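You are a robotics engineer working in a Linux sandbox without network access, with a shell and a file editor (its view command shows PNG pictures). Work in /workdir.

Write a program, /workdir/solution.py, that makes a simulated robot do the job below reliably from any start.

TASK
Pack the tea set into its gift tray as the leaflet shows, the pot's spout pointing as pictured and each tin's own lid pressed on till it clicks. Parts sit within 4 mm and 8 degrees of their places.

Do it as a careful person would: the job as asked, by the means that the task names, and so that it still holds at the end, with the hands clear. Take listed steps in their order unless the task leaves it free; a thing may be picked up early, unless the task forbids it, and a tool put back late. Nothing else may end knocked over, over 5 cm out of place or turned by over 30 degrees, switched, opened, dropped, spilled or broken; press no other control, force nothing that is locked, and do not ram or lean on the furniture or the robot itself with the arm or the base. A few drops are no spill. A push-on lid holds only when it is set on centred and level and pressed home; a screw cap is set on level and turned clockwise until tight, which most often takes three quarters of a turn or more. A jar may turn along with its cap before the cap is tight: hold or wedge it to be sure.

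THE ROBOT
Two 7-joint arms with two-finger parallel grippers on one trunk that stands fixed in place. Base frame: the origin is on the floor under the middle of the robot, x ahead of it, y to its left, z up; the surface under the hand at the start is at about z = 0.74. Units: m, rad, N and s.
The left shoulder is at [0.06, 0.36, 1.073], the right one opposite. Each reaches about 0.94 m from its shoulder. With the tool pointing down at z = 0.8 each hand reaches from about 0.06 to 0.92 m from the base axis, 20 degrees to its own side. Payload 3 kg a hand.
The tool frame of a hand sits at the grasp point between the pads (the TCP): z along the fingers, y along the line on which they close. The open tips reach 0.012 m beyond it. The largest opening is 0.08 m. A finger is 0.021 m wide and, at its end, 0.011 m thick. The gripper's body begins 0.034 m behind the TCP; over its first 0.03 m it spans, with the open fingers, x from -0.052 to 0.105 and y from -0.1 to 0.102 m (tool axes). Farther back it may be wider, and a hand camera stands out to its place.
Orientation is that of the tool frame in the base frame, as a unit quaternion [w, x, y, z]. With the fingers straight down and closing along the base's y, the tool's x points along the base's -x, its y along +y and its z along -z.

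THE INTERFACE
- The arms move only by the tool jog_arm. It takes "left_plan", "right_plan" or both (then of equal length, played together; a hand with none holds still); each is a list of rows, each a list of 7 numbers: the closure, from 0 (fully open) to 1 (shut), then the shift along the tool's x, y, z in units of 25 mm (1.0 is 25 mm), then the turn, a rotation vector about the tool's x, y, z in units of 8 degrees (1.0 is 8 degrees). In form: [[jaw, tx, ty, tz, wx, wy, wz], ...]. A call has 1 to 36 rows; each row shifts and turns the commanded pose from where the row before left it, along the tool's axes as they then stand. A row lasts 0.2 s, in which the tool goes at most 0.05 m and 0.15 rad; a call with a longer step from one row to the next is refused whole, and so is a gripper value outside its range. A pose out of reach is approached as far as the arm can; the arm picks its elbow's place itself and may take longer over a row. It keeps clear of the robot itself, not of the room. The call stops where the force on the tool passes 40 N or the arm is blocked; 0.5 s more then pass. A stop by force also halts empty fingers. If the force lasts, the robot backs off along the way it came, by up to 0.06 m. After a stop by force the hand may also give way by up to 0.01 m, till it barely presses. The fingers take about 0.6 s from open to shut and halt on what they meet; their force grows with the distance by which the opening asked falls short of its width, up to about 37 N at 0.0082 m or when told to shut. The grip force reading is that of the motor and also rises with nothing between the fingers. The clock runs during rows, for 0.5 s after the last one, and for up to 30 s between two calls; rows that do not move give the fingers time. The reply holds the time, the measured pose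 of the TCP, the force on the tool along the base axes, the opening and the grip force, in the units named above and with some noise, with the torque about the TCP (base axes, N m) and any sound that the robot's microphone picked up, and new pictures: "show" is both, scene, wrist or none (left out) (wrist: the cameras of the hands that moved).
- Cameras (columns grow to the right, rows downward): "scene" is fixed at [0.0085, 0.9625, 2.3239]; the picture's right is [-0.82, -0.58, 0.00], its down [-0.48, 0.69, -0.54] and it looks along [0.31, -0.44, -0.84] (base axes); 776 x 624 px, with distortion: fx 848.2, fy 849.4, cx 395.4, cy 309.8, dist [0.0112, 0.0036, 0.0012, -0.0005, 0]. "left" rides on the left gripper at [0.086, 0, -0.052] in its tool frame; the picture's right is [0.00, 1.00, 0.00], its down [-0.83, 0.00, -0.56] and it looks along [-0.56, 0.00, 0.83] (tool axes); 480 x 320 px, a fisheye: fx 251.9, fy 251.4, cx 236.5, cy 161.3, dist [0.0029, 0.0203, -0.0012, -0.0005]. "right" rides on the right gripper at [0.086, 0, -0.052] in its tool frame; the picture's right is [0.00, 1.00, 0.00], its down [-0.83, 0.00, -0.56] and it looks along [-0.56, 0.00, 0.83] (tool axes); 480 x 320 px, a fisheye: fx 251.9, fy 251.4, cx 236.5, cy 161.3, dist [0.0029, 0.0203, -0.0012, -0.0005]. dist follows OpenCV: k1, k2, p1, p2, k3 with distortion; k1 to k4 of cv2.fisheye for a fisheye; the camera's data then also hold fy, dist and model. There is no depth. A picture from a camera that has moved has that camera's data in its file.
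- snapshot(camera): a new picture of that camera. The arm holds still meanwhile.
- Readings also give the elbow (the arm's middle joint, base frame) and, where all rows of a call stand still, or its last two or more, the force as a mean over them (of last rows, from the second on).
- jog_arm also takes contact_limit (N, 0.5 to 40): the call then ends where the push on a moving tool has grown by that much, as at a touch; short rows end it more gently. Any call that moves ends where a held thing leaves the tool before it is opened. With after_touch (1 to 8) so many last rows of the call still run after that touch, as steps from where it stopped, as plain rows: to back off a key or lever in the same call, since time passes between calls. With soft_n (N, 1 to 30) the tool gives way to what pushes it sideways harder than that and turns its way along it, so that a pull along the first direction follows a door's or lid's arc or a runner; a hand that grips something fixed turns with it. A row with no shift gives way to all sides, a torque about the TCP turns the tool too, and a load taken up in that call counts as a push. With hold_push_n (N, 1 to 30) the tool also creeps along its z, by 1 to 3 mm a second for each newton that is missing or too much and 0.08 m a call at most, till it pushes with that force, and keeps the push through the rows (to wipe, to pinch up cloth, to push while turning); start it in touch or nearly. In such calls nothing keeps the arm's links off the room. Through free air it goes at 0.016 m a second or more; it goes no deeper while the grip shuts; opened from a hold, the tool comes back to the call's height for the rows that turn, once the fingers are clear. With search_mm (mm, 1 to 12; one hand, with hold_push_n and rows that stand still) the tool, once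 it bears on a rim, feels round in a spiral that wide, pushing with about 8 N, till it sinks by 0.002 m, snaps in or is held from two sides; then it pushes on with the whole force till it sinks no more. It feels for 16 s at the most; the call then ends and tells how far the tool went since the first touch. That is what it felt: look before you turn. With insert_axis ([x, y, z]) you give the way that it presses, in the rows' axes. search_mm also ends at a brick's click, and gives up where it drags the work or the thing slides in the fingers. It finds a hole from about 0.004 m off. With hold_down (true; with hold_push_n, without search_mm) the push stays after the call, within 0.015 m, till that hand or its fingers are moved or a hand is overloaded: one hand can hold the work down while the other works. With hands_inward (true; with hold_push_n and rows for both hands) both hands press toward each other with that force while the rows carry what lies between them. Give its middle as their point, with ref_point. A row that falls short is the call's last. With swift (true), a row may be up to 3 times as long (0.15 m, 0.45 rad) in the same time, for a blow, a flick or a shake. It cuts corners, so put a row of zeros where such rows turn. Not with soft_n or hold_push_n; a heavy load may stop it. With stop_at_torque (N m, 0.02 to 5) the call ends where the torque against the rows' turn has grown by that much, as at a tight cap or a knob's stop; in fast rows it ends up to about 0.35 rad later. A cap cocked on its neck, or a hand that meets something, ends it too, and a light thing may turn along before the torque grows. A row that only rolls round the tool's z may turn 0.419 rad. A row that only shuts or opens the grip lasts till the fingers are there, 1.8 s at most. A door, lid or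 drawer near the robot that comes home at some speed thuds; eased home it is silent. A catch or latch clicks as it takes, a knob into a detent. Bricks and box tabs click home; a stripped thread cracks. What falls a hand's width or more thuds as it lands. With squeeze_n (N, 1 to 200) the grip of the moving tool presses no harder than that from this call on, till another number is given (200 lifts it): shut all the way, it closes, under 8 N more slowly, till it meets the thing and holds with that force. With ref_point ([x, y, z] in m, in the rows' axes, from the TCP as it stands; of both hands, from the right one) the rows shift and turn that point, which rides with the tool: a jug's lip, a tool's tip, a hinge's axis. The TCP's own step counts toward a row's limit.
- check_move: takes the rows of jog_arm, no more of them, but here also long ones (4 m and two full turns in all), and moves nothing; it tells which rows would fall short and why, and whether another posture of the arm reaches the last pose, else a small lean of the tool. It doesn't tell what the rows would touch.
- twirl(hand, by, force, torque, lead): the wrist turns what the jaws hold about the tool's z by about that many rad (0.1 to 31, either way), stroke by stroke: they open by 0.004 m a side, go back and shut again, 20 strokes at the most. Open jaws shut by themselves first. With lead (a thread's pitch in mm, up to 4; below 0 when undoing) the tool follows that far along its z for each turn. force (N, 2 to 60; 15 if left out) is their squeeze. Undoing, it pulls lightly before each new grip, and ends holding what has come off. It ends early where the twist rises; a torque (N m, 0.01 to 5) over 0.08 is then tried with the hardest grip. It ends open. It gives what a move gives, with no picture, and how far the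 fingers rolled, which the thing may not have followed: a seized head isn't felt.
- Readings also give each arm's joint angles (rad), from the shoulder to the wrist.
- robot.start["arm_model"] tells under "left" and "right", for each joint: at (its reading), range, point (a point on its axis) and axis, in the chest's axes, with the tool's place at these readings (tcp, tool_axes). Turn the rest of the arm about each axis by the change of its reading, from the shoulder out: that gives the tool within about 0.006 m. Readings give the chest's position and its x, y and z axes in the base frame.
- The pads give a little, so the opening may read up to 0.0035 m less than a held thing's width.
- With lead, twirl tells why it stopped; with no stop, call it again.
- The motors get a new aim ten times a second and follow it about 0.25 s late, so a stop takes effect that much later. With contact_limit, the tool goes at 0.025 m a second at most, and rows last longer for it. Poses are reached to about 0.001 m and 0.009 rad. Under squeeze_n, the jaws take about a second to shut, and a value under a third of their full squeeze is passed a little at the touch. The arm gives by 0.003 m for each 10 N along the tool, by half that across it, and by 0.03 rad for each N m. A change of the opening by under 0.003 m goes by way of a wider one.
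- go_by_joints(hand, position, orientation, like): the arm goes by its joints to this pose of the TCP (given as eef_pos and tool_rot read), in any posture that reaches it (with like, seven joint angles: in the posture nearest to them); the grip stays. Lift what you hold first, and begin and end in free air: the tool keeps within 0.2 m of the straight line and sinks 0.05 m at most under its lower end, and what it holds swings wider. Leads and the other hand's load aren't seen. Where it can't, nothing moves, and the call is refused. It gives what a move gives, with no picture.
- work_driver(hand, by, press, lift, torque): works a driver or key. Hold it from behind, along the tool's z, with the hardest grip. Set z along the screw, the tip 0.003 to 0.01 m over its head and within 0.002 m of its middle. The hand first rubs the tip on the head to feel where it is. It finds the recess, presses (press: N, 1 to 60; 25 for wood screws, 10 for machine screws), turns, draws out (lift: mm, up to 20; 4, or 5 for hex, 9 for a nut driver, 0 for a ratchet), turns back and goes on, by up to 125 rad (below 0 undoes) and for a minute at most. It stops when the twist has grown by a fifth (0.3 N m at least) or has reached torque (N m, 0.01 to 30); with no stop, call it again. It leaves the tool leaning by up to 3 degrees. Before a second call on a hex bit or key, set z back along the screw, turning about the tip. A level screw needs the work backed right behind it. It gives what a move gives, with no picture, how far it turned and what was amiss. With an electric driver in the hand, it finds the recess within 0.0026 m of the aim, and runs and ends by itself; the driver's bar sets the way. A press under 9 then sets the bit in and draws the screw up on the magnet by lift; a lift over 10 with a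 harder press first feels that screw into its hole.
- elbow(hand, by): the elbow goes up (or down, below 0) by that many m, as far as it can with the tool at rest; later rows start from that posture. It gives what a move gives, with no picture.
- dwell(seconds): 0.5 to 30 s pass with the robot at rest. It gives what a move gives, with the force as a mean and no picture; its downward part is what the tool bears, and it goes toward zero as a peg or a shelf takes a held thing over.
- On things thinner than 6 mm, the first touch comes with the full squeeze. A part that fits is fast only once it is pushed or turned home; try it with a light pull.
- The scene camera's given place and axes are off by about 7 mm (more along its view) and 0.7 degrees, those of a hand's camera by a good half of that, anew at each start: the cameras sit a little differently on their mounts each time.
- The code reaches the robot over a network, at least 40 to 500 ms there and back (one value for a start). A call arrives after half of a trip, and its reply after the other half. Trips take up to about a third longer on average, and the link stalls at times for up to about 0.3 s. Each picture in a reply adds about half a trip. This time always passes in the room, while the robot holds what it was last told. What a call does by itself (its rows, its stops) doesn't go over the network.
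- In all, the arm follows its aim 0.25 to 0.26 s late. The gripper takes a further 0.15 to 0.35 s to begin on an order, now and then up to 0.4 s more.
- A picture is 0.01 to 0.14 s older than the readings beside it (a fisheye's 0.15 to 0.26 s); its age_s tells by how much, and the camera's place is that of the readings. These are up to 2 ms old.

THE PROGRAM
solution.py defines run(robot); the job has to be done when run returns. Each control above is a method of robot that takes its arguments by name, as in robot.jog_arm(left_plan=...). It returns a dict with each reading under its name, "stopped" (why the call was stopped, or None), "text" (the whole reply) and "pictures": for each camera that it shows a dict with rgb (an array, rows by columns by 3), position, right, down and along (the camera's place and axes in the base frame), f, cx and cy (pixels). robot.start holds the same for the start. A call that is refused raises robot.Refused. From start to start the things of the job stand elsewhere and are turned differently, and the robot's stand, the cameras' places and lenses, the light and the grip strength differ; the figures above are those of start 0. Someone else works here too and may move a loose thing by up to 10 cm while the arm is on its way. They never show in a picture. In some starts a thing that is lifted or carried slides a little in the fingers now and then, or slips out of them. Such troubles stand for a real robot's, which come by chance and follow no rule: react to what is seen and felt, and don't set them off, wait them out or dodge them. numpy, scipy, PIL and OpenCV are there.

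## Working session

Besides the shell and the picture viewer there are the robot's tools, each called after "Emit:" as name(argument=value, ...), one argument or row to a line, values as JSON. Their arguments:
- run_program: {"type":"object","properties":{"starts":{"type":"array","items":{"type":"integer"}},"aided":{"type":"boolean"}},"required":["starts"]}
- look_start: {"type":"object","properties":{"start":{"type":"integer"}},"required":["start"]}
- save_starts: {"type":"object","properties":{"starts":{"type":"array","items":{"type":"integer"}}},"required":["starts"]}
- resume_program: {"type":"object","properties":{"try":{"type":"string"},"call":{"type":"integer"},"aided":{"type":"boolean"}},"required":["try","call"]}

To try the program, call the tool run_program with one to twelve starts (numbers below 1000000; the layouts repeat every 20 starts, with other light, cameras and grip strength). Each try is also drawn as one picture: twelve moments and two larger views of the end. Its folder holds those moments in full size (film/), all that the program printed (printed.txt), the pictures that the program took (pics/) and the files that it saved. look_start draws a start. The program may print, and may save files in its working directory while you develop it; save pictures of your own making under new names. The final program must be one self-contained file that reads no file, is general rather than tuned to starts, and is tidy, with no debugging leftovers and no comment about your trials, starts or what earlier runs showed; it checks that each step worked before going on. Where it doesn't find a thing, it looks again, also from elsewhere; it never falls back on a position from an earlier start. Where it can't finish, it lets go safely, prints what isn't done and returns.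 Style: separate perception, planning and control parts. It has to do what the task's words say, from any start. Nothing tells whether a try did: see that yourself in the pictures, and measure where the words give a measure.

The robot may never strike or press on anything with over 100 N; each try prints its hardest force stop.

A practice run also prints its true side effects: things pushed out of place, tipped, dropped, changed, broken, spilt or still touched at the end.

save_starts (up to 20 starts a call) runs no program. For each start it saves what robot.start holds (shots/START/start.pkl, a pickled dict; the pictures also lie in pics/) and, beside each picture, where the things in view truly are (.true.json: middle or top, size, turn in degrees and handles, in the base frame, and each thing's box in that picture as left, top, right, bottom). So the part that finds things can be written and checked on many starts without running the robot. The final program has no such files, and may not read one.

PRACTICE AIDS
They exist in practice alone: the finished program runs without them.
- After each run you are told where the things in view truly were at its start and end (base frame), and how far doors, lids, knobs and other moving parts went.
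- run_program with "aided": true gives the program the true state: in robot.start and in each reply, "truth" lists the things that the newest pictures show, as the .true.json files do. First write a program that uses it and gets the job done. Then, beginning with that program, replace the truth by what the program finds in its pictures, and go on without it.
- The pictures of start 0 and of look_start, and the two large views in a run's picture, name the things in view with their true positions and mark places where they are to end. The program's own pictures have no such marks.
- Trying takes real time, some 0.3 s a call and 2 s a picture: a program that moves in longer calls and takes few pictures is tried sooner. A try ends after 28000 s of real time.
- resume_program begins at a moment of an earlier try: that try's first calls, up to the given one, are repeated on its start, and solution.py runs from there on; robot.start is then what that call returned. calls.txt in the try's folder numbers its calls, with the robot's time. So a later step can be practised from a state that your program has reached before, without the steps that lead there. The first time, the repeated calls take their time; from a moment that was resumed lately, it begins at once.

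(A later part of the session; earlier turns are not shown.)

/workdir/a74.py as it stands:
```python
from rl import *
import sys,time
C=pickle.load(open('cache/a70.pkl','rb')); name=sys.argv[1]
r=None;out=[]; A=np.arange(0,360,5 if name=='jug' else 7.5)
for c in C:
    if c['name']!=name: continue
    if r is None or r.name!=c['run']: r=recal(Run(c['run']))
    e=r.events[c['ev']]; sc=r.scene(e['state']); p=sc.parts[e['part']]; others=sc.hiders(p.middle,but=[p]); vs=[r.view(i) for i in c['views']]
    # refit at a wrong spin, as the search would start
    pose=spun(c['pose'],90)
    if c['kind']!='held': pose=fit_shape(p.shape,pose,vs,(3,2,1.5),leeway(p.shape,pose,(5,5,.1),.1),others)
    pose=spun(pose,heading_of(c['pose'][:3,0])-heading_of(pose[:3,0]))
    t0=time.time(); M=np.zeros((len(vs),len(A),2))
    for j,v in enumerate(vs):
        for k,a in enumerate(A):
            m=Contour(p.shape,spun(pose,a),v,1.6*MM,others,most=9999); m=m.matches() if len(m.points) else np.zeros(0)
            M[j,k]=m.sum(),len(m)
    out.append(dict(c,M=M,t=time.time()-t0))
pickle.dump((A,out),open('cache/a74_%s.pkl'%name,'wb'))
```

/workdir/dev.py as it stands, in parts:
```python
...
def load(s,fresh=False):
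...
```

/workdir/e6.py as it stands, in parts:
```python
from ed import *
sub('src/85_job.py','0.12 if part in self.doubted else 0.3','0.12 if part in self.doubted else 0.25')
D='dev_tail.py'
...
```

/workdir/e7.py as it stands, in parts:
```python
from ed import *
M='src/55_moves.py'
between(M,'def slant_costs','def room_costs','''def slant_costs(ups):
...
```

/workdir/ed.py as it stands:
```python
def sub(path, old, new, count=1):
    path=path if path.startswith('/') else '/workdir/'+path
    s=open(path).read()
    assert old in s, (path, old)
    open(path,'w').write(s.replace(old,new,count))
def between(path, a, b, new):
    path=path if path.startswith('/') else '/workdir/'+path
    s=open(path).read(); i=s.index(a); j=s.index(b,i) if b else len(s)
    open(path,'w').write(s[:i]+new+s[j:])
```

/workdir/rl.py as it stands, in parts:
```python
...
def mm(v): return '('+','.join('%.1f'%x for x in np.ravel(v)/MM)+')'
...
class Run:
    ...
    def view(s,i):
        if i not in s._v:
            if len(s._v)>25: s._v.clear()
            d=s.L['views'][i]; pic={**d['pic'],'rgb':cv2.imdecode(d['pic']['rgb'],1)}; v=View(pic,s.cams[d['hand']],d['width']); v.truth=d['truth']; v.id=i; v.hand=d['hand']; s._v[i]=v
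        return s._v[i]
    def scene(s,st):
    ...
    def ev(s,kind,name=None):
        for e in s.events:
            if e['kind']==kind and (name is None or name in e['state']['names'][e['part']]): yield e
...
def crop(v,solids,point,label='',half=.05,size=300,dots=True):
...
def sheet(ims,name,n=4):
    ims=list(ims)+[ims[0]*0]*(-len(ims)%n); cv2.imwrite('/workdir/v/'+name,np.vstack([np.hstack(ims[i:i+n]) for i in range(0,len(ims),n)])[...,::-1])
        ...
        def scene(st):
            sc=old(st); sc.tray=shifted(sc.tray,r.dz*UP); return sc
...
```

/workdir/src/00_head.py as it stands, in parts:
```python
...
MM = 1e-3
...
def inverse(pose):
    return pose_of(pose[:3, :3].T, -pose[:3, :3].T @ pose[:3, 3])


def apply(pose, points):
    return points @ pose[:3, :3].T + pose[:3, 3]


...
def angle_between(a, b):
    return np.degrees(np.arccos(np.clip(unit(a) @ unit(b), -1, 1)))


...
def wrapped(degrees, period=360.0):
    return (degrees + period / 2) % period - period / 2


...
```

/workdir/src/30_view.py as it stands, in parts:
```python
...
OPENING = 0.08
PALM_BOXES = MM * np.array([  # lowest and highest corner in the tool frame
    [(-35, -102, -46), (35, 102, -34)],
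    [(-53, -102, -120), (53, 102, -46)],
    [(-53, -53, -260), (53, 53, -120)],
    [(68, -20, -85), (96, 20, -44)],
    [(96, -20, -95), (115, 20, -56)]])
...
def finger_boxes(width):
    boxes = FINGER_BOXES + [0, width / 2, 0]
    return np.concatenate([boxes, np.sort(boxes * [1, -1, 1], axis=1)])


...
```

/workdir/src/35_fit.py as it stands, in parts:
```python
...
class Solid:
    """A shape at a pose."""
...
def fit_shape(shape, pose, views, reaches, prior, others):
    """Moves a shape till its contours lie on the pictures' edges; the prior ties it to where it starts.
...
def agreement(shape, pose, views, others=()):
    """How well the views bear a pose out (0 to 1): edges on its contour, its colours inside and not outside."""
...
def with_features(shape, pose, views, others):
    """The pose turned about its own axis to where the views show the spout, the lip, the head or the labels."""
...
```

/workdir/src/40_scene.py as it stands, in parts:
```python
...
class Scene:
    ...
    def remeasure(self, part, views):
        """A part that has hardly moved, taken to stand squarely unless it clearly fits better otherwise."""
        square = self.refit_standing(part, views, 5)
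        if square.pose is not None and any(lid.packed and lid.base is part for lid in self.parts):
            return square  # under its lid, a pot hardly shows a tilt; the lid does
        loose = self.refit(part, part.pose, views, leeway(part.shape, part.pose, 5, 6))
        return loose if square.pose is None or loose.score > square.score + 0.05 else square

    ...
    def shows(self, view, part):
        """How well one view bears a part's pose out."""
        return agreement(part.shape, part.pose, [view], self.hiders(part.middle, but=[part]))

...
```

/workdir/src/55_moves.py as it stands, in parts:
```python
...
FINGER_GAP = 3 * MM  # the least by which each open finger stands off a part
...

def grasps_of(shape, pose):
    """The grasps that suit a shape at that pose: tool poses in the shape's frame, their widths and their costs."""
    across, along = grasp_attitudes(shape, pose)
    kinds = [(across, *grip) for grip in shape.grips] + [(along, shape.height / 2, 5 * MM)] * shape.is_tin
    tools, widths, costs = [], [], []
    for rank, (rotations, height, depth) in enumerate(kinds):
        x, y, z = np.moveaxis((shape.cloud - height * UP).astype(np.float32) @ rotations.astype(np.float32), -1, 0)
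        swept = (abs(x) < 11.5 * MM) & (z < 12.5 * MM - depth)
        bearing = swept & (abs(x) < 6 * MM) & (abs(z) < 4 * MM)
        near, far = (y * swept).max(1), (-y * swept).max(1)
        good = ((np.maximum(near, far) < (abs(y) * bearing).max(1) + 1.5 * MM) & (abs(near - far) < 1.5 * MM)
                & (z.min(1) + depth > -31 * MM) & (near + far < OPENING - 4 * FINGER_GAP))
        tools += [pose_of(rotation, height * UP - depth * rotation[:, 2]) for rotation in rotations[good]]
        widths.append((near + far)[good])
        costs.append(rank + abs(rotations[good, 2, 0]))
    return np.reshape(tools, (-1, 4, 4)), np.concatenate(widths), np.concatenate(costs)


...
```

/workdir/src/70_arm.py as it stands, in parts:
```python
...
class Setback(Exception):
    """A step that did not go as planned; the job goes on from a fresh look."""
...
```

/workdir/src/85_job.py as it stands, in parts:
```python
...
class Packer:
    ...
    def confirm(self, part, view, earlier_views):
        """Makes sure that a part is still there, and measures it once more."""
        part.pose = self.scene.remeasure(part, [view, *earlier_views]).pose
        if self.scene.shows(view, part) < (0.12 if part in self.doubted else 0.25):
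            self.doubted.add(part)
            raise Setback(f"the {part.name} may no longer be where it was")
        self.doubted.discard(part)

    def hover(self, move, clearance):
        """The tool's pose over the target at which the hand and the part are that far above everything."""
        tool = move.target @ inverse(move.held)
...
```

View /workdir/v/a.png

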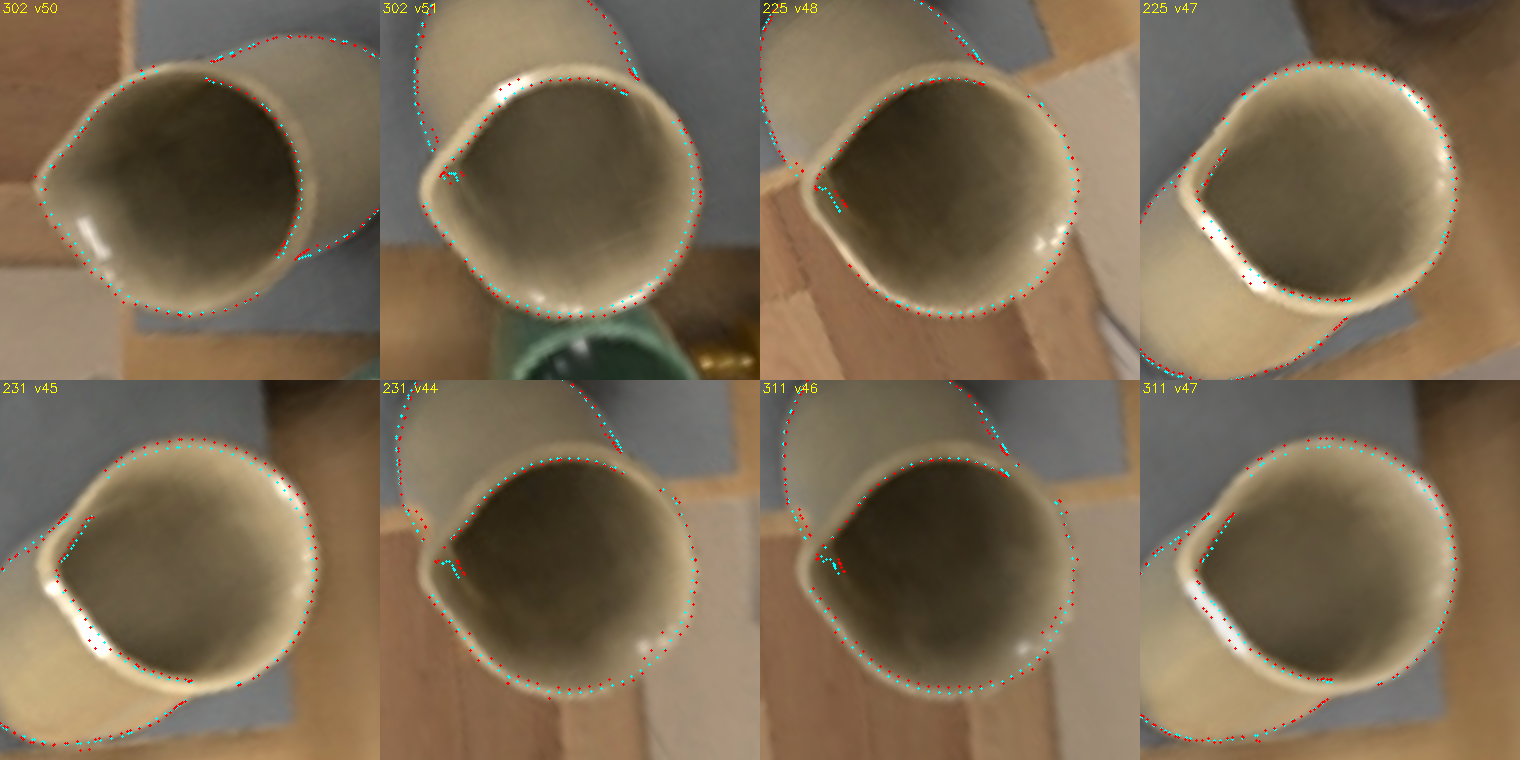

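```bash
cd /workdir && sed -i 's/A=np.arange(0,360,5 if name==.jug. else 7.5)/A=np.arange(0,360,5)/' a74.py && (python a74.py jug &  python a74.py tortoise; python a74.py pot; wait) 2>&1 | tail -3; cat > a75.py <<'EOF'
from rl import *
import sys
for name in sys.argv[1:]:
  A,out=pickle.load(open('cache/a74_%s.pkl'%name,'rb')); W=wrapped(A)
  for base in (.5,.7,.85,'mean'):
    print(name,'base',base)
    for key in sorted({(c['kind'],c['tray'],len(c['views'])) for c in out}):
        X=[]
        for c in out:
            if (c['kind'],c['tray'],len(c['views']))!=key or key[0]=='held': continue
            S,N=c['M'][...,0],c['M'][...,1]
            m=(S-(S.sum(1)/(N.sum(1)+1))[:,None]*N if base=='mean' else S-base*N).sum(0); b=W[m.argmax()]
            aside=wrapped(W-b); w=np.exp((m-m.max())/2.5)*(abs(aside)<12)
            X.append((b+np.average(aside,weights=w),m[abs(W)<8].max()-m[abs(W)>22].max()))
        X=np.array(X)
        if len(X)>5: print('  ',key,len(X),'wrong',(abs(X[:,0])>10).sum(),'rms %.1f max %.1f'%(np.sqrt(np.mean(X[abs(X[:,0])<10,0]**2)),abs(X[abs(X[:,0])<10,0]).max()),'margin',np.percentile(X[:,1],[0,10,50]))
EOF
python a75.py jug tortoise pot
```

```text
jug base 0.5
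   ('refit', False, 2) 24 wrong 0 rms 2.9 max 5.9 margin [ 3.65  6.62 12.49]
   ('refit', False, 3) 25 wrong 0 rms 2.0 max 4.2 margin [ 8.69 14.83 21.73]
   ('refit', True, 1) 25 wrong 0 rms 2.0 max 3.9 margin [1.69 4.72 7.94]
   ('refit', True, 2) 29 wrong 0 rms 2.1 max 4.9 margin [ 3.69  7.85 11.2 ]
jug base 0.7
   ('refit', False, 2) 24 wrong 0 rms 2.8 max 7.0 margin [ 3.97  5.98 13.66]
   ('refit', False, 3) 25 wrong 0 rms 2.0 max 4.0 margin [12.09 15.26 23.02]
   ('refit', True, 1) 25 wrong 0 rms 1.9 max 4.5 margin [0.69 4.46 8.22]
   ('refit', True, 2) 29 wrong 0 rms 2.0 max 4.5 margin [ 5.49  7.04 11.31]
jug base 0.85
   ('refit', False, 2) 24 wrong 0 rms 3.1 max 7.9 margin [ 2.15  4.71 13.09]
   ('refit', False, 3) 25 wrong 0 rms 2.1 max 4.9 margin [11.55 14.48 22.65]
   ('refit', True, 1) 25 wrong 1 rms 1.8 max 5.0 margin [-0.06  4.29  8.2 ]
   ('refit', True, 2) 29 wrong 0 rms 2.1 max 4.1 margin [ 4.34  6.53 11.67]
jug base mean
   ('refit', False, 2) 24 wrong 0 rms 2.9 max 7.0 margin [ 2.76  5.81 13.15]
   ('refit', False, 3) 25 wrong 0 rms 2.0 max 4.3 margin [12.24 15.83 22.9 ]
   ('refit', True, 1) 25 wrong 0 rms 1.8 max 4.7 margin [0.31 4.5  8.43]
   ('refit', True, 2) 29 wrong 0 rms 2.0 max 4.0 margin [ 4.69  7.01 11.63]
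tortoise base 0.5
   ('refit', False, 2) 33 wrong 0 rms 0.3 max 1.2 margin [10.35 11.94 19.25]
   ('refit', False, 3) 26 wrong 1 rms 0.1 max 0.4 margin [-2.71 24.83 30.94]
   ('refit', True, 1) 26 wrong 2 rms 1.2 max 3.7 margin [-1.32  0.57  4.71]
   ('refit', True, 2) 30 wrong 0 rms 0.4 max 1.7 margin [ 9.78 11.47 16.37]
tortoise base 0.7
   ('refit', False, 2) 33 wrong 0 rms 0.3 max 1.2 margin [10.88 12.58 18.71]
   ('refit', False, 3) 26 wrong 1 rms 0.1 max 0.3 margin [-5.13 25.4  31.36]
   ('refit', True, 1) 26 wrong 2 rms 1.2 max 3.2 margin [-1.72  0.64  4.04]
   ('refit', True, 2) 30 wrong 0 rms 0.5 max 2.1 margin [ 9.98 12.24 17.3 ]
tortoise base 0.85
   ('refit', False, 2) 33 wrong 0 rms 0.3 max 1.2 margin [11.18 13.03 18.9 ]
   ('refit', False, 3) 26 wrong 1 rms 0.1 max 0.2 margin [-7.68 24.21 31.67]
   ('refit', True, 1) 26 wrong 2 rms 1.2 max 3.0 margin [-2.17  0.64  3.45]
   ('refit', True, 2) 30 wrong 0 rms 0.6 max 2.7 margin [10.13 12.86 16.97]
tortoise base mean
   ('refit', False, 2) 33 wrong 0 rms 0.3 max 1.2 margin [10.6  12.55 18.82]
   ('refit', False, 3) 26 wrong 1 rms 0.1 max 0.4 margin [-1.73 25.76 31.3 ]
   ('refit', True, 1) 26 wrong 3 rms 1.2 max 3.4 margin [-1.35  0.47  4.38]
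   ('refit', True, 2) 30 wrong 0 rms 0.4 max 1.8 margin [ 9.88 11.63 16.38]
pot base 0.5
   ('refit', False, 2) 21 wrong 0 rms 0.0 max 0.0 margin [48.94 53.09 74.05]
   ('refit', False, 3) 21 wrong 0 rms 0.0 max 0.0 margin [ 72.67  88.24 108.38]
   ('refit', True, 1) 24 wrong 0 rms 0.0 max 0.0 margin [17.12 19.09 25.45]
   ('refit', True, 2) 29 wrong 0 rms 0.1 max 0.4 margin [38.61 41.72 51.34]
pot base 0.7
   ('refit', False, 2) 21 wrong 0 rms 0.0 max 0.0 margin [46.68 52.69 71.06]
   ('refit', False, 3) 21 wrong 0 rms 0.0 max 0.0 margin [ 72.87  88.31 110.18]
   ('refit', True, 1) 24 wrong 0 rms 0.0 max 0.0 margin [14.52 18.04 26.63]
   ('refit', True, 2) 29 wrong 0 rms 0.1 max 0.3 margin [22.98 25.77 40.4 ]
pot base 0.85
   ('refit', False, 2) 21 wrong 0 rms 0.0 max 0.0 margin [44.13 52.44 73.48]
   ('refit', False, 3) 21 wrong 0 rms 0.0 max 0.0 margin [ 73.02  87.71 111.53]
   ('refit', True, 1) 24 wrong 0 rms 0.0 max 0.0 margin [11.82 17.01 27.68]
   ('refit', True, 2) 29 wrong 0 rms 0.0 max 0.2 margin [ 9.24 15.21 30.5 ]
pot base mean
   ('refit', False, 2) 21 wrong 0 rms 0.0 max 0.0 margin [49.27 53.24 73.48]
   ('refit', False, 3) 21 wrong 0 rms 0.0 max 0.0 margin [ 72.75  88.61 108.72]
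   ('refit', True, 1) 24 wrong 0 rms 0.0 max 0.0 margin [16.43 19.54 25.71]
   ('refit', True, 2) 29 wrong 0 rms 0.1 max 0.5 margin [39.98 48.26 56.45]
```

```bash
cd /workdir && python - <<'EOF'
from ed import *
between('src/40_scene.py','        turned = with_features(','    def refit_standing','''        pose = with_features(part.shape, pose, views, others)
        if part.shape.shows_spin:
            pose = fit_shape(part.shape, pose, views, (2, 1.5), prior, others)
        return Solid(part.shape, pose, agreement(part.shape, pose, views, others))

''')
EOF
(timeout 570 python a81.py jug > /tmp/j.txt &  timeout 570 python a81.py tortoise > /tmp/t.txt; wait) 2>&1 | tail; cat /tmp/j.txt /tmp/t.txt
```

```text
jug ('held', True, 1) 26 t 0.1 score 0.68 med [0.01 0.34 0.  ] rms [0.24 5.96 0.  ] max [0.64 7.13 0.  ] n>5 [ 0 18  0]
jug ('refit', False, 2) 24 t 0.5 score 0.72 med [-0.57 -0.51 -0.29] rms [2.08 2.08 2.36] max [4.24 4.66 4.92] n>5 [0 0 0]
jug ('refit', False, 3) 25 t 0.8 score 0.72 med [0.38 0.53 0.57] rms [1.71 1.82 1.76] max [3.22 4.02 3.54] n>5 [0 0 0]
jug ('refit', True, 1) 25 t 0.3 score 0.68 med [ 0.03  0.28 -0.16] rms [1.57 1.45 1.56] max [3.47 3.41 3.53] n>5 [0 0 0]
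jug ('refit', True, 2) 29 t 0.5 score 0.73 med [1.31 1.21 1.56] rms [2.07 2.11 2.15] max [4.32 3.92 4.17] n>5 [0 0 0]
tortoise ('held', True, 1) 26 t 0.1 score 0.48 med [0.28 1.17 0.  ] rms [0.71 2.24 0.  ] max [1.51 6.53 0.  ] n>5 [0 1 0]
tortoise ('refit', False, 2) 33 t 0.5 score 0.70 med [0.32 0.41 0.38] rms [0.74 0.76 0.7 ] max [1.72 1.64 1.66] n>5 [0 0 0]
tortoise ('refit', False, 3) 26 t 0.8 score 0.68 med [0.24 0.26 0.25] rms [2.31 2.28 2.32] max [11.45 11.3  11.44] n>5 [1 1 1]
tortoise ('refit', True, 1) 26 t 0.3 score 0.59 med [0.27 0.26 0.33] rms [1.67 1.94 4.15] max [  5.6    5.6  172.02] n>5 [1 2 3]
tortoise ('refit', True, 2) 30 t 0.6 score 0.57 med [-0.25 -0.05 -0.18] rms [0.88 0.85 0.86] max [1.83 1.79 1.89] n>5 [0 0 0]
014_start220 [90] True [-5.6  -5.6  -0.94]
014_start227 [93] True [ -0.94  -1.15 165.61]
015_start309 [123, 121, 122] False [11.45 11.3  11.44]
015_start309 [139] True [   4.13    4.2  -172.02]
015_start310 [121] True [-2.14 -5.5  95.85]
```

```bash
cd /workdir && python - <<'EOF'
from ed import *
sub('src/85_job.py','''        part.pose = self.scene.remeasure(part, [view, *earlier_views]).pose
        if self.scene.shows''','''        before, part.pose = part.pose, self.scene.remeasure(part, [view, *earlier_views]).pose
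        if self.scene.shows''')
sub('src/85_job.py','''        self.doubted.discard(part)
''','''        self.doubted.discard(part)
        if part.shape.period and angle_between(before[:3, 0], part.pose[:3, 0]) > 15:
            raise Setback(f"the {part.name} is turned otherwise than it seemed")
''')
EOF
grep -H -E "SETBACK|TRUTH moved|CANNOT|REFUSED|end: cpu" runs/015*/dev.txt | sed 's/runs.015_start//; s/.dev.txt//' | cut -c1-170
```

```text
301: 289    TRUTH moved small black tin [ 0.687 -0.429  0.767] [0.762, -0.441, 0.762]
301:1577 end: cpu 92 s, 153 views
302: 161    TRUTH moved clay tortoise [0.542 0.34  0.768] [0.565, 0.396, 0.768]
302:1091    SETBACK Bumped the fingers did not close on the tortoise as they should
302:1611 end: cpu 96 s, 142 views
309:1139    TRUTH moved clay tortoise [0.475 0.436 0.768] [0.403, 0.43, 0.768]
309:1143    SETBACK Setback the tortoise may no longer be where it was
309:1190    SETBACK Setback things have been moved
309:1597    SETBACK Slipped the part has left the fingers
309:1707 end: cpu 114 s, 181 views
310:1634 end: cpu 94 s, 158 views
311:1382 end: cpu 88 s, 131 views
312: 507    TRUTH moved green tin lid [ 0.494 -0.222  0.759] [0.523, -0.253, 0.759]
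312: 737    SETBACK Setback the black tin may no longer be where it was
312:1627 end: cpu 111 s, 145 views
313: 933    SETBACK Setback things have been moved
313:1671 end: cpu 108 s, 167 views
315: 460    SETBACK Slipped the part has left the fingers
315:1530 end: cpu 111 s, 145 views
316: 295    TRUTH moved small clay pot [ 0.516 -0.374  0.767] [0.507, -0.376, 0.767]
316: 295    SETBACK Bumped the fingers met something on their way down to the pot
316: 912    SETBACK Setback the lid of the black tin may no longer be where it was
316: 930    SETBACK Setback things have been moved
316:1551 end: cpu 100 s, 148 views
317:1056    CANNOT left [-2.7 -0.3  2.3  2.5  0.4  0.5  0.5] to [0.42 0.4  0.79] roll -170 left hand would fall short: row 8 (row 8: joint 1, 7 at its end (1 is at the sh
317:1408 end: cpu 93 s, 134 views
318:1564 end: cpu 104 s, 136 views
319: 879    SETBACK Setback the lid of the black tin may no longer be where it was
319:1503 end: cpu 106 s, 143 views
```

```bash
cd /workdir && for s in 316:295 316:912 312:737 319:879 313:933; do st=${s%:*}; t=${s#*:}; echo "--- $s"; grep -m1 -B7 -A8 -E "^ *$t +SETBACK" runs/015_start$st/dev.txt | cut -c1-190; done
```

```text
--- 316:295
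 252 survey [0.3952 0.0554 0.7704] 32 views; pot 0.76 t27 L-pot 0.79 jug 0.77 redT 0.72 greenT 0.65 t91 blackT 0.67 L-redT 0.89 L-greenT 0.82 L-blackT 0.82 t23 scoop 0.76 tortoise 0.72 cup1(
 252 == advance pot
 275    review pot v32 0.76 moved (0.1,-0.1,0.0) tilt 27 err(-0.3,1.3,0.1) tilt 27/26 yaw -0
 276    move pot right final from [ 0.52 -0.37] pitch 22>-5 head -112>147 w 55.1 gaps (7.0,7.0)
 290    refit pot v34 0.75 moved (0.3,0.1,0.3) tilt 27 err(-0.0,1.4,0.4) tilt 27/26 yaw 0
 295    TRUTH moved small clay pot [ 0.516 -0.374  0.767] [0.507, -0.376, 0.767]
 295    feel touched True miss (1.0,-0.4,24.8) F [0.1, -0.4, 0.6]
 295    SETBACK Bumped the fingers met something on their way down to the pot
 298 == look_around [ 0.52 -0.38  0.8 ]
 310 == advance pot
 328    review pot v37 0.74 moved (-2.2,-0.4,2.0) tilt 27 err(-0.2,1.4,0.5) tilt 27/27 yaw 1
 329    move pot right final from [ 0.51 -0.37] pitch -22>5 head 76>-32 w 55.1 gaps (7.0,7.0)
 343    refit pot v39 0.70 moved (0.1,-0.5,0.0) tilt 27 err(-0.2,0.9,0.5) tilt 27/27 yaw -1
 350    feel touched False miss (-0.4,-0.4,-0.3) F [0.4, -0.4, -0.9]
 353    grip w 56.1 f 12.7
 367    held pot v40 0.65 moved (-0.0,-0.1,-0.3) tilt 2 err(-0.7,-0.9,0.1) tilt 2/5 yaw -3
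--- 316:912
 895    track v84 True (0.1,0.1,0.1) yaw -90.0
 895    refit greenT v84 0.75 moved (-0.2,-0.0,0.0) tilt 0 err(-1.1,0.4,2.4) tilt 0/0 yaw -1
 895    seated greenT True (-0.2,-1.2,0.0) tilt 0.0 yaw -0.1
 895 == advance L-blackT
 905    review L-blackT v85 0.79 moved (-1.1,0.2,-0.2) tilt 23 
 906    move L-blackT right final from [ 0.4  -0.37] pitch -23>0 head 91>77 w 37.4 gaps (5.0,4.0)
 912    refit L-blackT v87 0.45 moved (-0.2,0.0,0.2) tilt 23 
 912    SETBACK Setback the lid of the black tin may no longer be where it was
 914 == advance L-blackT
 923    review L-blackT v88 0.01 moved GONE  
 930    SETBACK Setback things have been moved
 931 == advance L-blackT
 940    review L-blackT v92 0.83 moved (0.1,0.2,0.8) tilt 0 
 940    move L-blackT right final from [ 0.36 -0.4 ] pitch 10>10 head 70>80 w 37.4 gaps (7.0,4.0)
 947    refit L-blackT v94 0.81 moved (-0.2,-0.2,0.0) tilt 0 
 950    feel touched False miss (-0.4,-0.0,-0.4) F [0.5, 0.4, 0.4]
--- 312:737
 710    track v60 True (0.0,0.0,-0.0) yaw -89.8
 710    refit greenT v60 0.64 moved (-0.3,0.1,-0.7) tilt 0 err(-0.7,0.2,-0.5) tilt 0/0 yaw 3
 710    seated greenT True (0.4,-0.9,0.0) tilt 0.0 yaw -0.2
 710 == advance blackT
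 727    review blackT v61 0.60 moved (-0.1,-0.1,0.0) tilt 92 err(0.8,0.0,-1.0) tilt 92/90 yaw -3
 727    move blackT right final from [ 0.66 -0.35] pitch -32>60 head -173>-66 w 37.0 gaps (7.0,7.0)
 737    refit blackT v63 0.41 moved (0.8,0.1,-0.4) tilt 84 err(1.6,0.1,-1.5) tilt 84/90 yaw 12
 737    SETBACK Setback the black tin may no longer be where it was
 739 == advance blackT
 741    elbow right 0.11>0.04 [-0.5  1.   0.8  1.4 -0.6  1.6 -2.9] [-0.2  0.8  0.3  1.4 -0.2  1.5 -3.1]
 756    review blackT v64 0.60 moved (-0.6,-0.2,0.4) tilt 91 err(0.9,-0.1,-1.1) tilt 91/90 yaw -2
 757    move blackT right final from [ 0.66 -0.35] pitch -31>60 head -173>-66 w 37.0 gaps (7.0,7.0)
 773    refit blackT v66 0.42 moved (0.6,-0.3,-0.0) tilt 84 err(1.5,-0.4,-1.1) tilt 84/90 yaw 12
 777    feel touched False miss (-1.2,0.5,-1.0) F [0.5, -0.7, 0.1]
 779    grip w 37.4 f 12.4
 798    held blackT v67 0.70 moved (-0.1,0.5,0.1) tilt 2 err(1.3,0.5,0.4) tilt 2/6 yaw 7
--- 319:879
 862    track v79 True (0.2,0.1,-0.1) yaw -89.7
 862    refit greenT v79 0.67 moved (0.3,1.1,0.0) tilt 0 err(-1.1,-0.2,3.7) tilt 0/0 yaw 0
 862    seated greenT True (-0.3,0.4,0.0) tilt 0.0 yaw -1.3
 862 == advance L-blackT
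 872    review L-blackT v80 0.85 moved (-0.6,-0.0,0.9) tilt 0 
 873    move L-blackT right final from [ 0.57 -0.19] pitch -0>0 head 120>120 w 37.4 gaps (7.0,3.0)
 879    refit L-blackT v82 0.66 moved (0.3,-0.3,-0.0) tilt 0 
 879    SETBACK Setback the lid of the black tin may no longer be where it was
 882 == advance L-blackT
 891    review L-blackT v83 0.84 moved (-0.3,0.2,0.0) tilt 0 
 892    move L-blackT right final from [ 0.57 -0.19] pitch 0>0 head -60>-50 w 37.4 gaps (7.0,3.0)
 895    refit L-blackT v85 0.85 moved (0.1,0.2,-0.0) tilt 0 
 898    feel touched False miss (1.7,-0.1,1.0) F [-0.5, -0.3, -0.6]
 899    grip w 37.4 f 22.4
 907    held L-blackT v86 0.81 moved (0.1,-0.3,0.5) tilt 0 
 907    track v86 True (-0.0,-0.0,-0.2) yaw -89.6
--- 313:933
 785    track v65 True (-0.0,0.2,0.1) yaw -89.5
 785    refit greenT v65 0.51 moved (-0.4,0.7,-1.4) tilt 0 err(1.6,0.0,-0.8) tilt 0/0 yaw 1
 785    seated greenT True (-0.6,-0.2,0.0) tilt 0.0 yaw 0.1
 785 == advance blackT
 799    review blackT v66 0.67 moved (-0.1,0.1,0.2) tilt 0 err(1.0,-0.4,-0.8) tilt 0/0 yaw 1
 800    review L-greenT v66 0.00 moved GONE  
 825    examine L-greenT v70 [0.51 0.11] 0.00  
 933    SETBACK Setback things have been moved
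 934 == advance blackT
 948    review blackT v99 0.65 moved (0.2,0.0,0.0) tilt 0 err(1.2,-0.3,-0.8) tilt 0/0 yaw 1
 948    move blackT right final from [ 0.64 -0.2 ] pitch -0>0 head 35>111 w 37.1 gaps (7.0,7.0)
 953    refit blackT v101 0.66 moved (-0.1,0.3,0.0) tilt 0 err(1.1,0.0,-0.8) tilt 0/0 yaw 2
 956    feel touched False miss (1.0,0.3,0.3) F [0.1, -0.8, -0.7]
 958    grip w 37.2 f 12.7
 968    held blackT v102 0.64 moved (0.2,0.3,0.3) tilt 0 err(0.7,-0.3,-0.7) tilt 0/0 yaw 3
 968    track v102 True (-0.8,-0.1,-0.1) yaw -89.5
```

```bash
cd /workdir && cat > a83.py <<'EOF'
from rl import *
ims=[]
for run,i in (('015_start316',34),('015_start312',63),('015_start319',82)):
    r=Run(run); e=next(e for e in r.ev('refit') if e['views'][0]==i); sc=r.scene(e['state']); p=sc.parts[e['part']]
    for j in e['views']:
        v=r.view(j); ims.append(crop(v,[p],p.middle,'%s v%d before %.2f'%(run[-3:],j,sc.shows(v,p)),half=.07,size=380))
    ims.append(crop(r.view(i),[Solid(p.shape,e['pose'])],p.middle,'after',half=.07,size=380))
    if i==34:
        J=[j for j in r.L['joints'] if 285<j[0]<297]
        for j in J: print('%.1f'%j[0],mm(j[3][:3,3]),j[3][2,:3],j[6])
        tool=min(J,key=lambda j:j[3][2,3])[3]; q=apply(inverse(tool)@e['pose'],p.shape.points)
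        for b in np.r_[finger_boxes(J[-1][6]),PALM_BOXES]:
            d=np.maximum(b[0]-q,q-b[1]).max(1); print(mm(b),'%.1f'%(d.min()/MM),mm(p.shape.points[d.argmin()]))
sheet(ims,'a.png',4)
EOF
python a83.py
```

```text
286.3 (515.5,-376.4,819.9) [ 0.34 -0.15 -0.93] 0.0689
287.2 (515.3,-375.4,814.9) [ 0.34 -0.15 -0.93] 0.0689
288.0 (515.3,-375.5,814.9) [ 0.34 -0.15 -0.93] 0.0689
290.2 (515.3,-375.5,814.9) [ 0.34 -0.15 -0.93] 0.0689
291.4 (516.9,-375.2,813.1) [ 0.34 -0.16 -0.93] 0.0689
295.4 (517.1,-375.6,798.2) [ 0.34 -0.16 -0.93] 0.0689
(-10.5,34.5,-7.0,10.5,46.0,12.0) 0.6 (37.6,0.0,36.7)
(-10.5,37.5,-20.0,10.5,54.4,-7.0) 16.4 (15.9,-9.2,41.7)
(-10.5,39.4,-34.0,10.5,61.5,-20.0) 27.1 (15.8,6.5,42.9)
(-10.5,-46.0,-7.0,10.5,-34.5,12.0) 10.5 (-23.3,13.5,29.3)
(-10.5,-54.4,-20.0,10.5,-37.5,-7.0) 19.4 (-13.5,17.6,38.3)
(-10.5,-61.5,-34.0,10.5,-39.4,-20.0) 27.7 (-8.5,14.8,42.9)
(-35.0,-102.0,-46.0,35.0,102.0,-34.0) 40.8 (10.4,13.6,42.9)
(-53.0,-102.0,-120.0,53.0,102.0,-46.0) 52.8 (10.4,13.6,42.9)
(-53.0,-53.0,-260.0,53.0,53.0,-120.0) 126.8 (10.4,13.6,42.9)
(68.0,-20.0,-85.0,96.0,20.0,-44.0) 55.7 (11.1,19.2,38.3)
(96.0,-20.0,-95.0,115.0,20.0,-56.0) 77.7 (46.1,2.2,27.8)
```

View /workdir/v/a.png

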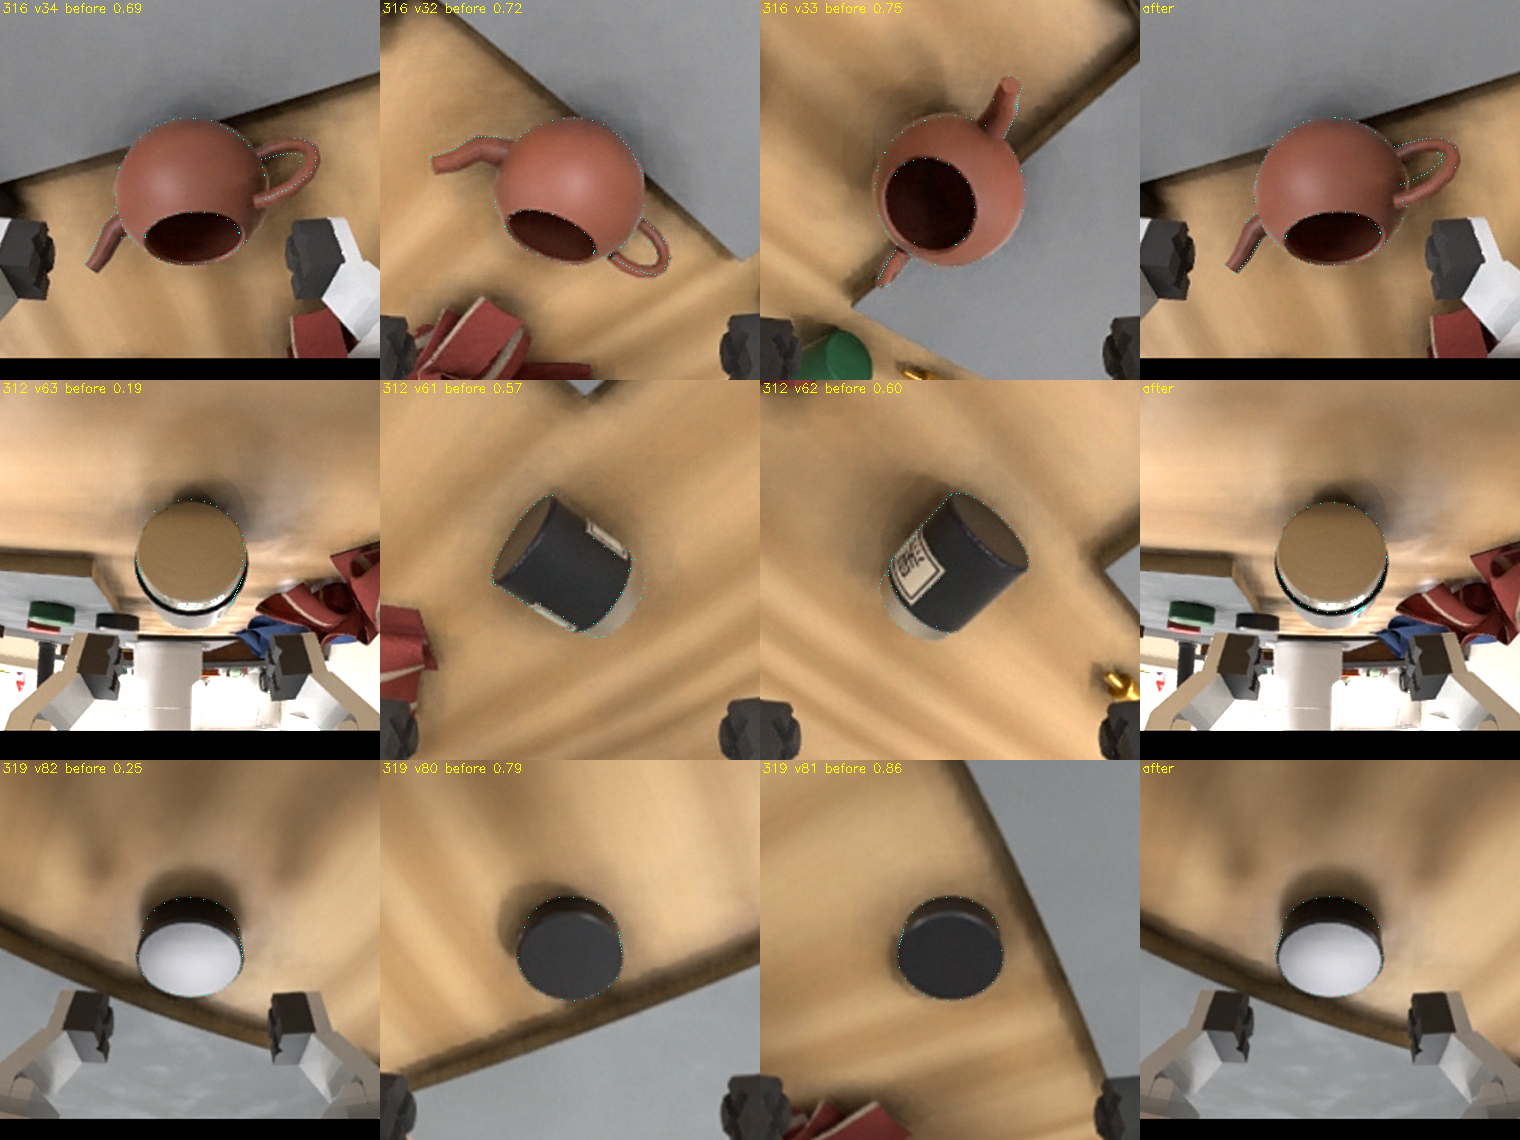

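```bash
cd /workdir && python - <<'EOF'
from ed import *
sub('src/55_moves.py','''def grasps_of(shape, pose):''','''def widest_passed(x, y, past, ups):
    """How far aside the points lie that the fingers pass on their way straight down, for each of some grasps.

    The points are in tool axes, with 'past' telling how far the tips end beyond them; 'ups' is the upright.
    """
    x_first, y_first = x + past * (ups[:, :1] / ups[:, 2:]), y + past * (ups[:, 1:2] / ups[:, 2:])
    passed = (past > 0) & (np.minimum(x, x_first) < 11.5 * MM) & (np.maximum(x, x_first) > -11.5 * MM)
    return (np.maximum(abs(y), abs(y_first)) * passed).max(1)


def grasps_of(shape, pose):''')
sub('src/55_moves.py','''        swept = (abs(x) < 11.5 * MM) & (z < 12.5 * MM - depth)
''','''        past = 12.5 * MM - depth - z
        swept = (abs(x) < 11.5 * MM) & (past > 0)
''')
sub('src/55_moves.py','''& (near + far < OPENING - 4 * FINGER_GAP))
''','''& (near + far < OPENING - 4 * FINGER_GAP)
                & (widest_passed(x, y, past, pose[2, :3] @ rotations) < near + 5 * MM))
''')
EOF
cat t7.py; (timeout 560 python t7.py 0 1 2 3 4 5 6 7 8 9 > /tmp/p1.txt 2>&1 & timeout 560 python t7.py 10 11 12 13 14 15 16 17 18 19 > /tmp/p2.txt 2>&1; wait); cut -c1-420 /tmp/p1.txt /tmp/p2.txt
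```

```text
from rl import *
import sys,time
def scene_of(s):
    V,cams,tray,q,T,d=load(s); sc=Scene(tray); sc.board,sc.board_half,cl,P=pickle.load(open(f'cache/scene{s}.pkl','rb'))
    for p,(a,b) in zip(sc.parts,P): p.pose,p.score=a,b
    W=[v for v in V if v.tag in('first','cal','survey')]
    # repair wrong survey poses from the truth
    used=[]
    for p in sc.parts:
        tt=[t for t in T if t['name']==tname(p) and not any(t is u for u in used)]
        if not tt: continue
        t=min(tt,key=lambda t:np.linalg.norm(p.middle-t['centre'])) if p.pose is not None else tt[0]; used.append(t)
        if t.get('tilt',0)<3: p.pose=placed(p.shape,turn('z',t['yaw']),np.array(t['centre']))
        elif p.pose is None or abs(tilt_of(p.pose)-t['tilt'])>8 or np.linalg.norm(p.middle-t['centre'])>.008:
            c=np.array(t['centre']); f=sc.examine(p.shape,c,best_views(V,c,3),but=[p]); p.pose=f.pose; print('   re-examined',short(p),'%.2f t%.0f/%d'%(f.score,tilt_of(f.pose),t['tilt']))
    sc.find_leaflet(W); sc.map_clutter(W)
    return sc,d
if __name__=='__main__':
  for s in map(int,sys.argv[1:]):
    f=f'cache/plan{s}.pkl'
    if not os.path.exists(f):
        sc,d=scene_of(s); pickle.dump((sc.tray,sc.board,sc.board_half,sc.colourful,sc.leaflet,[p.pose for p in sc.parts],{k:v for k,v in d['start'].items() if k!='pictures'}),open(f,'wb'))
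    tray,b,bh,c,l,P,start=pickle.load(open(f,'rb')); sc=Scene(tray); sc.board,sc.board_half,sc.colourful,sc.leaflet=b,bh,c,l
    for p,a in zip(sc.parts,P): p.pose=a
    pl=Planner(sc,{h:Kinematics(start,h) for h in HANDS}); out=[]; t0=time.time()
    for p in sc.parts:
        for k in range(5):
            m=pl.next_move(p)
            if m is None: out.append('!!'+short(p)+' NONE'); p.pose=sc.goal(p); p.packed=True; break
            a,b=m.part.pose@inverse(m.held),m.target@inverse(m.held); la,lb=[np.sign(x[2,0])*(180-tilt_of(x)) for x in(a,b)]
            o=short(m.part)+':'+m.hand[0]
            if abs(la)>3 or abs(lb)>3: o+='(%.0f>%.0f)'%(la,lb)
            if min(m.gaps)<4.5*MM: o+='[g%.0f/%.0f]'%tuple(np.array(m.gaps)/MM)
            if not m.final: o='~'+o+'t%.0f>%.0f'%(tilt_of(m.part.pose),tilt_of(m.target))
            if len(o)>len(short(m.part))+2: out.append(o)
            pl.hand=m.hand; m.part.pose=m.target
            if m.final: p.packed=True; break
            if tilt_of(m.target)<30: m.part.pose=pose_of(swing(m.target[:3,2],UP)@m.target[:3,:3],np.r_[m.target[:2,3],sc.board_top])
        else: out.append('!!'+short(p)+' LOOP'); p.pose=sc.goal(p); p.packed=True
    print(s,'%.0fs'%(time.time()-t0),' '.join(out),flush=True)
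0 9s ~redT:r(-16>58)[g3/7]t86>12 ~scoop:lt0>0 L-redT:l[g7/3] L-greenT:r[g7/3] L-blackT:r[g7/4]
1 7s blackT:r(-20>0) L-redT:r[g7/4] L-greenT:r(-17>0)[g5/4] L-blackT:r[g7/4] cup4(blu:l(-23>35)
2 8s ~scoop:lt0>0 ~blackT:r(-24>53)t89>12 L-redT:l[g7/4] L-greenT:l[g7/4] L-blackT:l[g7/4] tortoise:l(10>10) cup1(gre:l(20>20) cup2(whi:l(20>20) cup3(blu:l(10>10)
3 6s pot:r(54>0) blackT:r(10>10) L-redT:r[g7/3] L-greenT:r[g7/4] L-blackT:r[g5/4] cup1(gre:l(10>10) cup2(whi:l(20>20) cup5(whi:l(30>30)
4 6s ~scoop:lt0>0 L-redT:r[g7/3] L-greenT:r[g7/4] L-blackT:r(-19>0)[g7/4] scoop:r[g7/4]
5 7s L-redT:l[g7/4] L-greenT:l(10>10)[g7/4] L-blackT:l[g7/4] scoop:l[g7/4]
6 8s ~scoop:lt0>0 L-redT:l(24>-5)[g5/4] L-greenT:l[g7/3] L-blackT:r[g5/4] cup5(whi:l(10>10)
7 42s ~scoop:lt0>0 L-redT:r[g7/4] L-greenT:l[g7/3] L-blackT:r(10>10)[g7/4] ~cup5(whi:l(10>10)t0>0 ~cup6(gre:lt0>0 !!tortoise NONE cup2(whi:l(20>20)
8 8s ~scoop:r(30>30)t0>0 L-redT:r[g7/4] L-greenT:r[g7/4] L-blackT:r[g7/4]
9 10s pot:r(10>10) ~scoop:l(10>10)t0>0 ~greenT:r(43>-38)t93>12 blackT:r(30>30) L-redT:r(10>10)[g7/4] L-greenT:r[g7/4] L-blackT:l[g7/4] cup1(gre:l(10>10) cup2(whi:l(20>20) cup5(whi:l(-10>-10)
10 8s ~scoop:lt0>0 redT:r(-9>10) ~blackT:r(44>-33)t89>12 L-redT:r(21>-10)[g7/4] L-greenT:r[g7/3] L-blackT:r(14>-25)[g5/3]
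11 7s pot:r(10>10) ~scoop:lt0>0 L-redT:r(20>-5)[g5/4] L-greenT:r(-16>0)[g7/4] L-blackT:l[g5/3] ~tortoise:l(-26>46)[g3/7]t129>60 tortoise:r(50>-10) cup1(gre:l(20>20) cup2(whi:l(10>10) cup4(blu:l(20>20)
12 5s pot:r(10>10) ~scoop:rt0>0 blackT:r(-33>55) L-redT:l[g7/4] L-greenT:l[g7/4] L-blackT:l[g7/4] cup1(gre:l(-10>-10) cup5(whi:l(30>30)
13 6s ~scoop:lt0>0 greenT:r(55>-40)[g5/3] L-redT:r[g7/4] L-greenT:l[g7/4] L-blackT:l[g7/3]
14 6s L-pot:r(31>0) ~scoop:lt0>0 blackT:r(10>10) L-redT:r[g7/4] L-greenT:r(7>20)[g7/4] L-blackT:r(-29>0)[g7/4] cup5(whi:l(-35>30)
15 9s ~greenT:r(52>-35)t87>0 L-redT:l[g7/3] L-greenT:r[g7/4] L-blackT:r[g7/4]
16 10s pot:r(-22>5) ~scoop:r(-10>-10)t0>0 redT:r(10>10) ~greenT:r(-31>60)t91>0 blackT:l(-10>-10) L-redT:l[g7/3] L-greenT:r(20>20)[g7/4] L-blackT:r(31>10)[g5/4] scoop:r[g7/4] cup1(gre:l(10>10) cup3(blu:l(30>30)
17 9s L-pot:l(7>-5) ~scoop:lt0>0 ~redT:r(34>-43)t89>12 L-redT:l[g7/3] L-greenT:l[g7/4] L-blackT:l[g7/3] scoop:l[g7/4]
18 8s ~scoop:lt0>0 L-redT:r(-10>-10)[g7/3] L-greenT:l(10>10)[g7/4] L-blackT:r(-24>10)[g5/4] ~tortoise:r(15>40)[g4/7]t25>0 cup1(gre:l(20>20) cup2(whi:l(-20>-20) cup3(blu:l(10>10) cup5(whi:l(-10>-10)
19 12s ~redT:r(-14>56)t90>24 ~greenT:r(25>-41)t90>24 L-redT:r[g7/4] L-greenT:r[g7/4] L-blackT:r[g7/4] ~scoop:l(-20>-20)t0>0
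```

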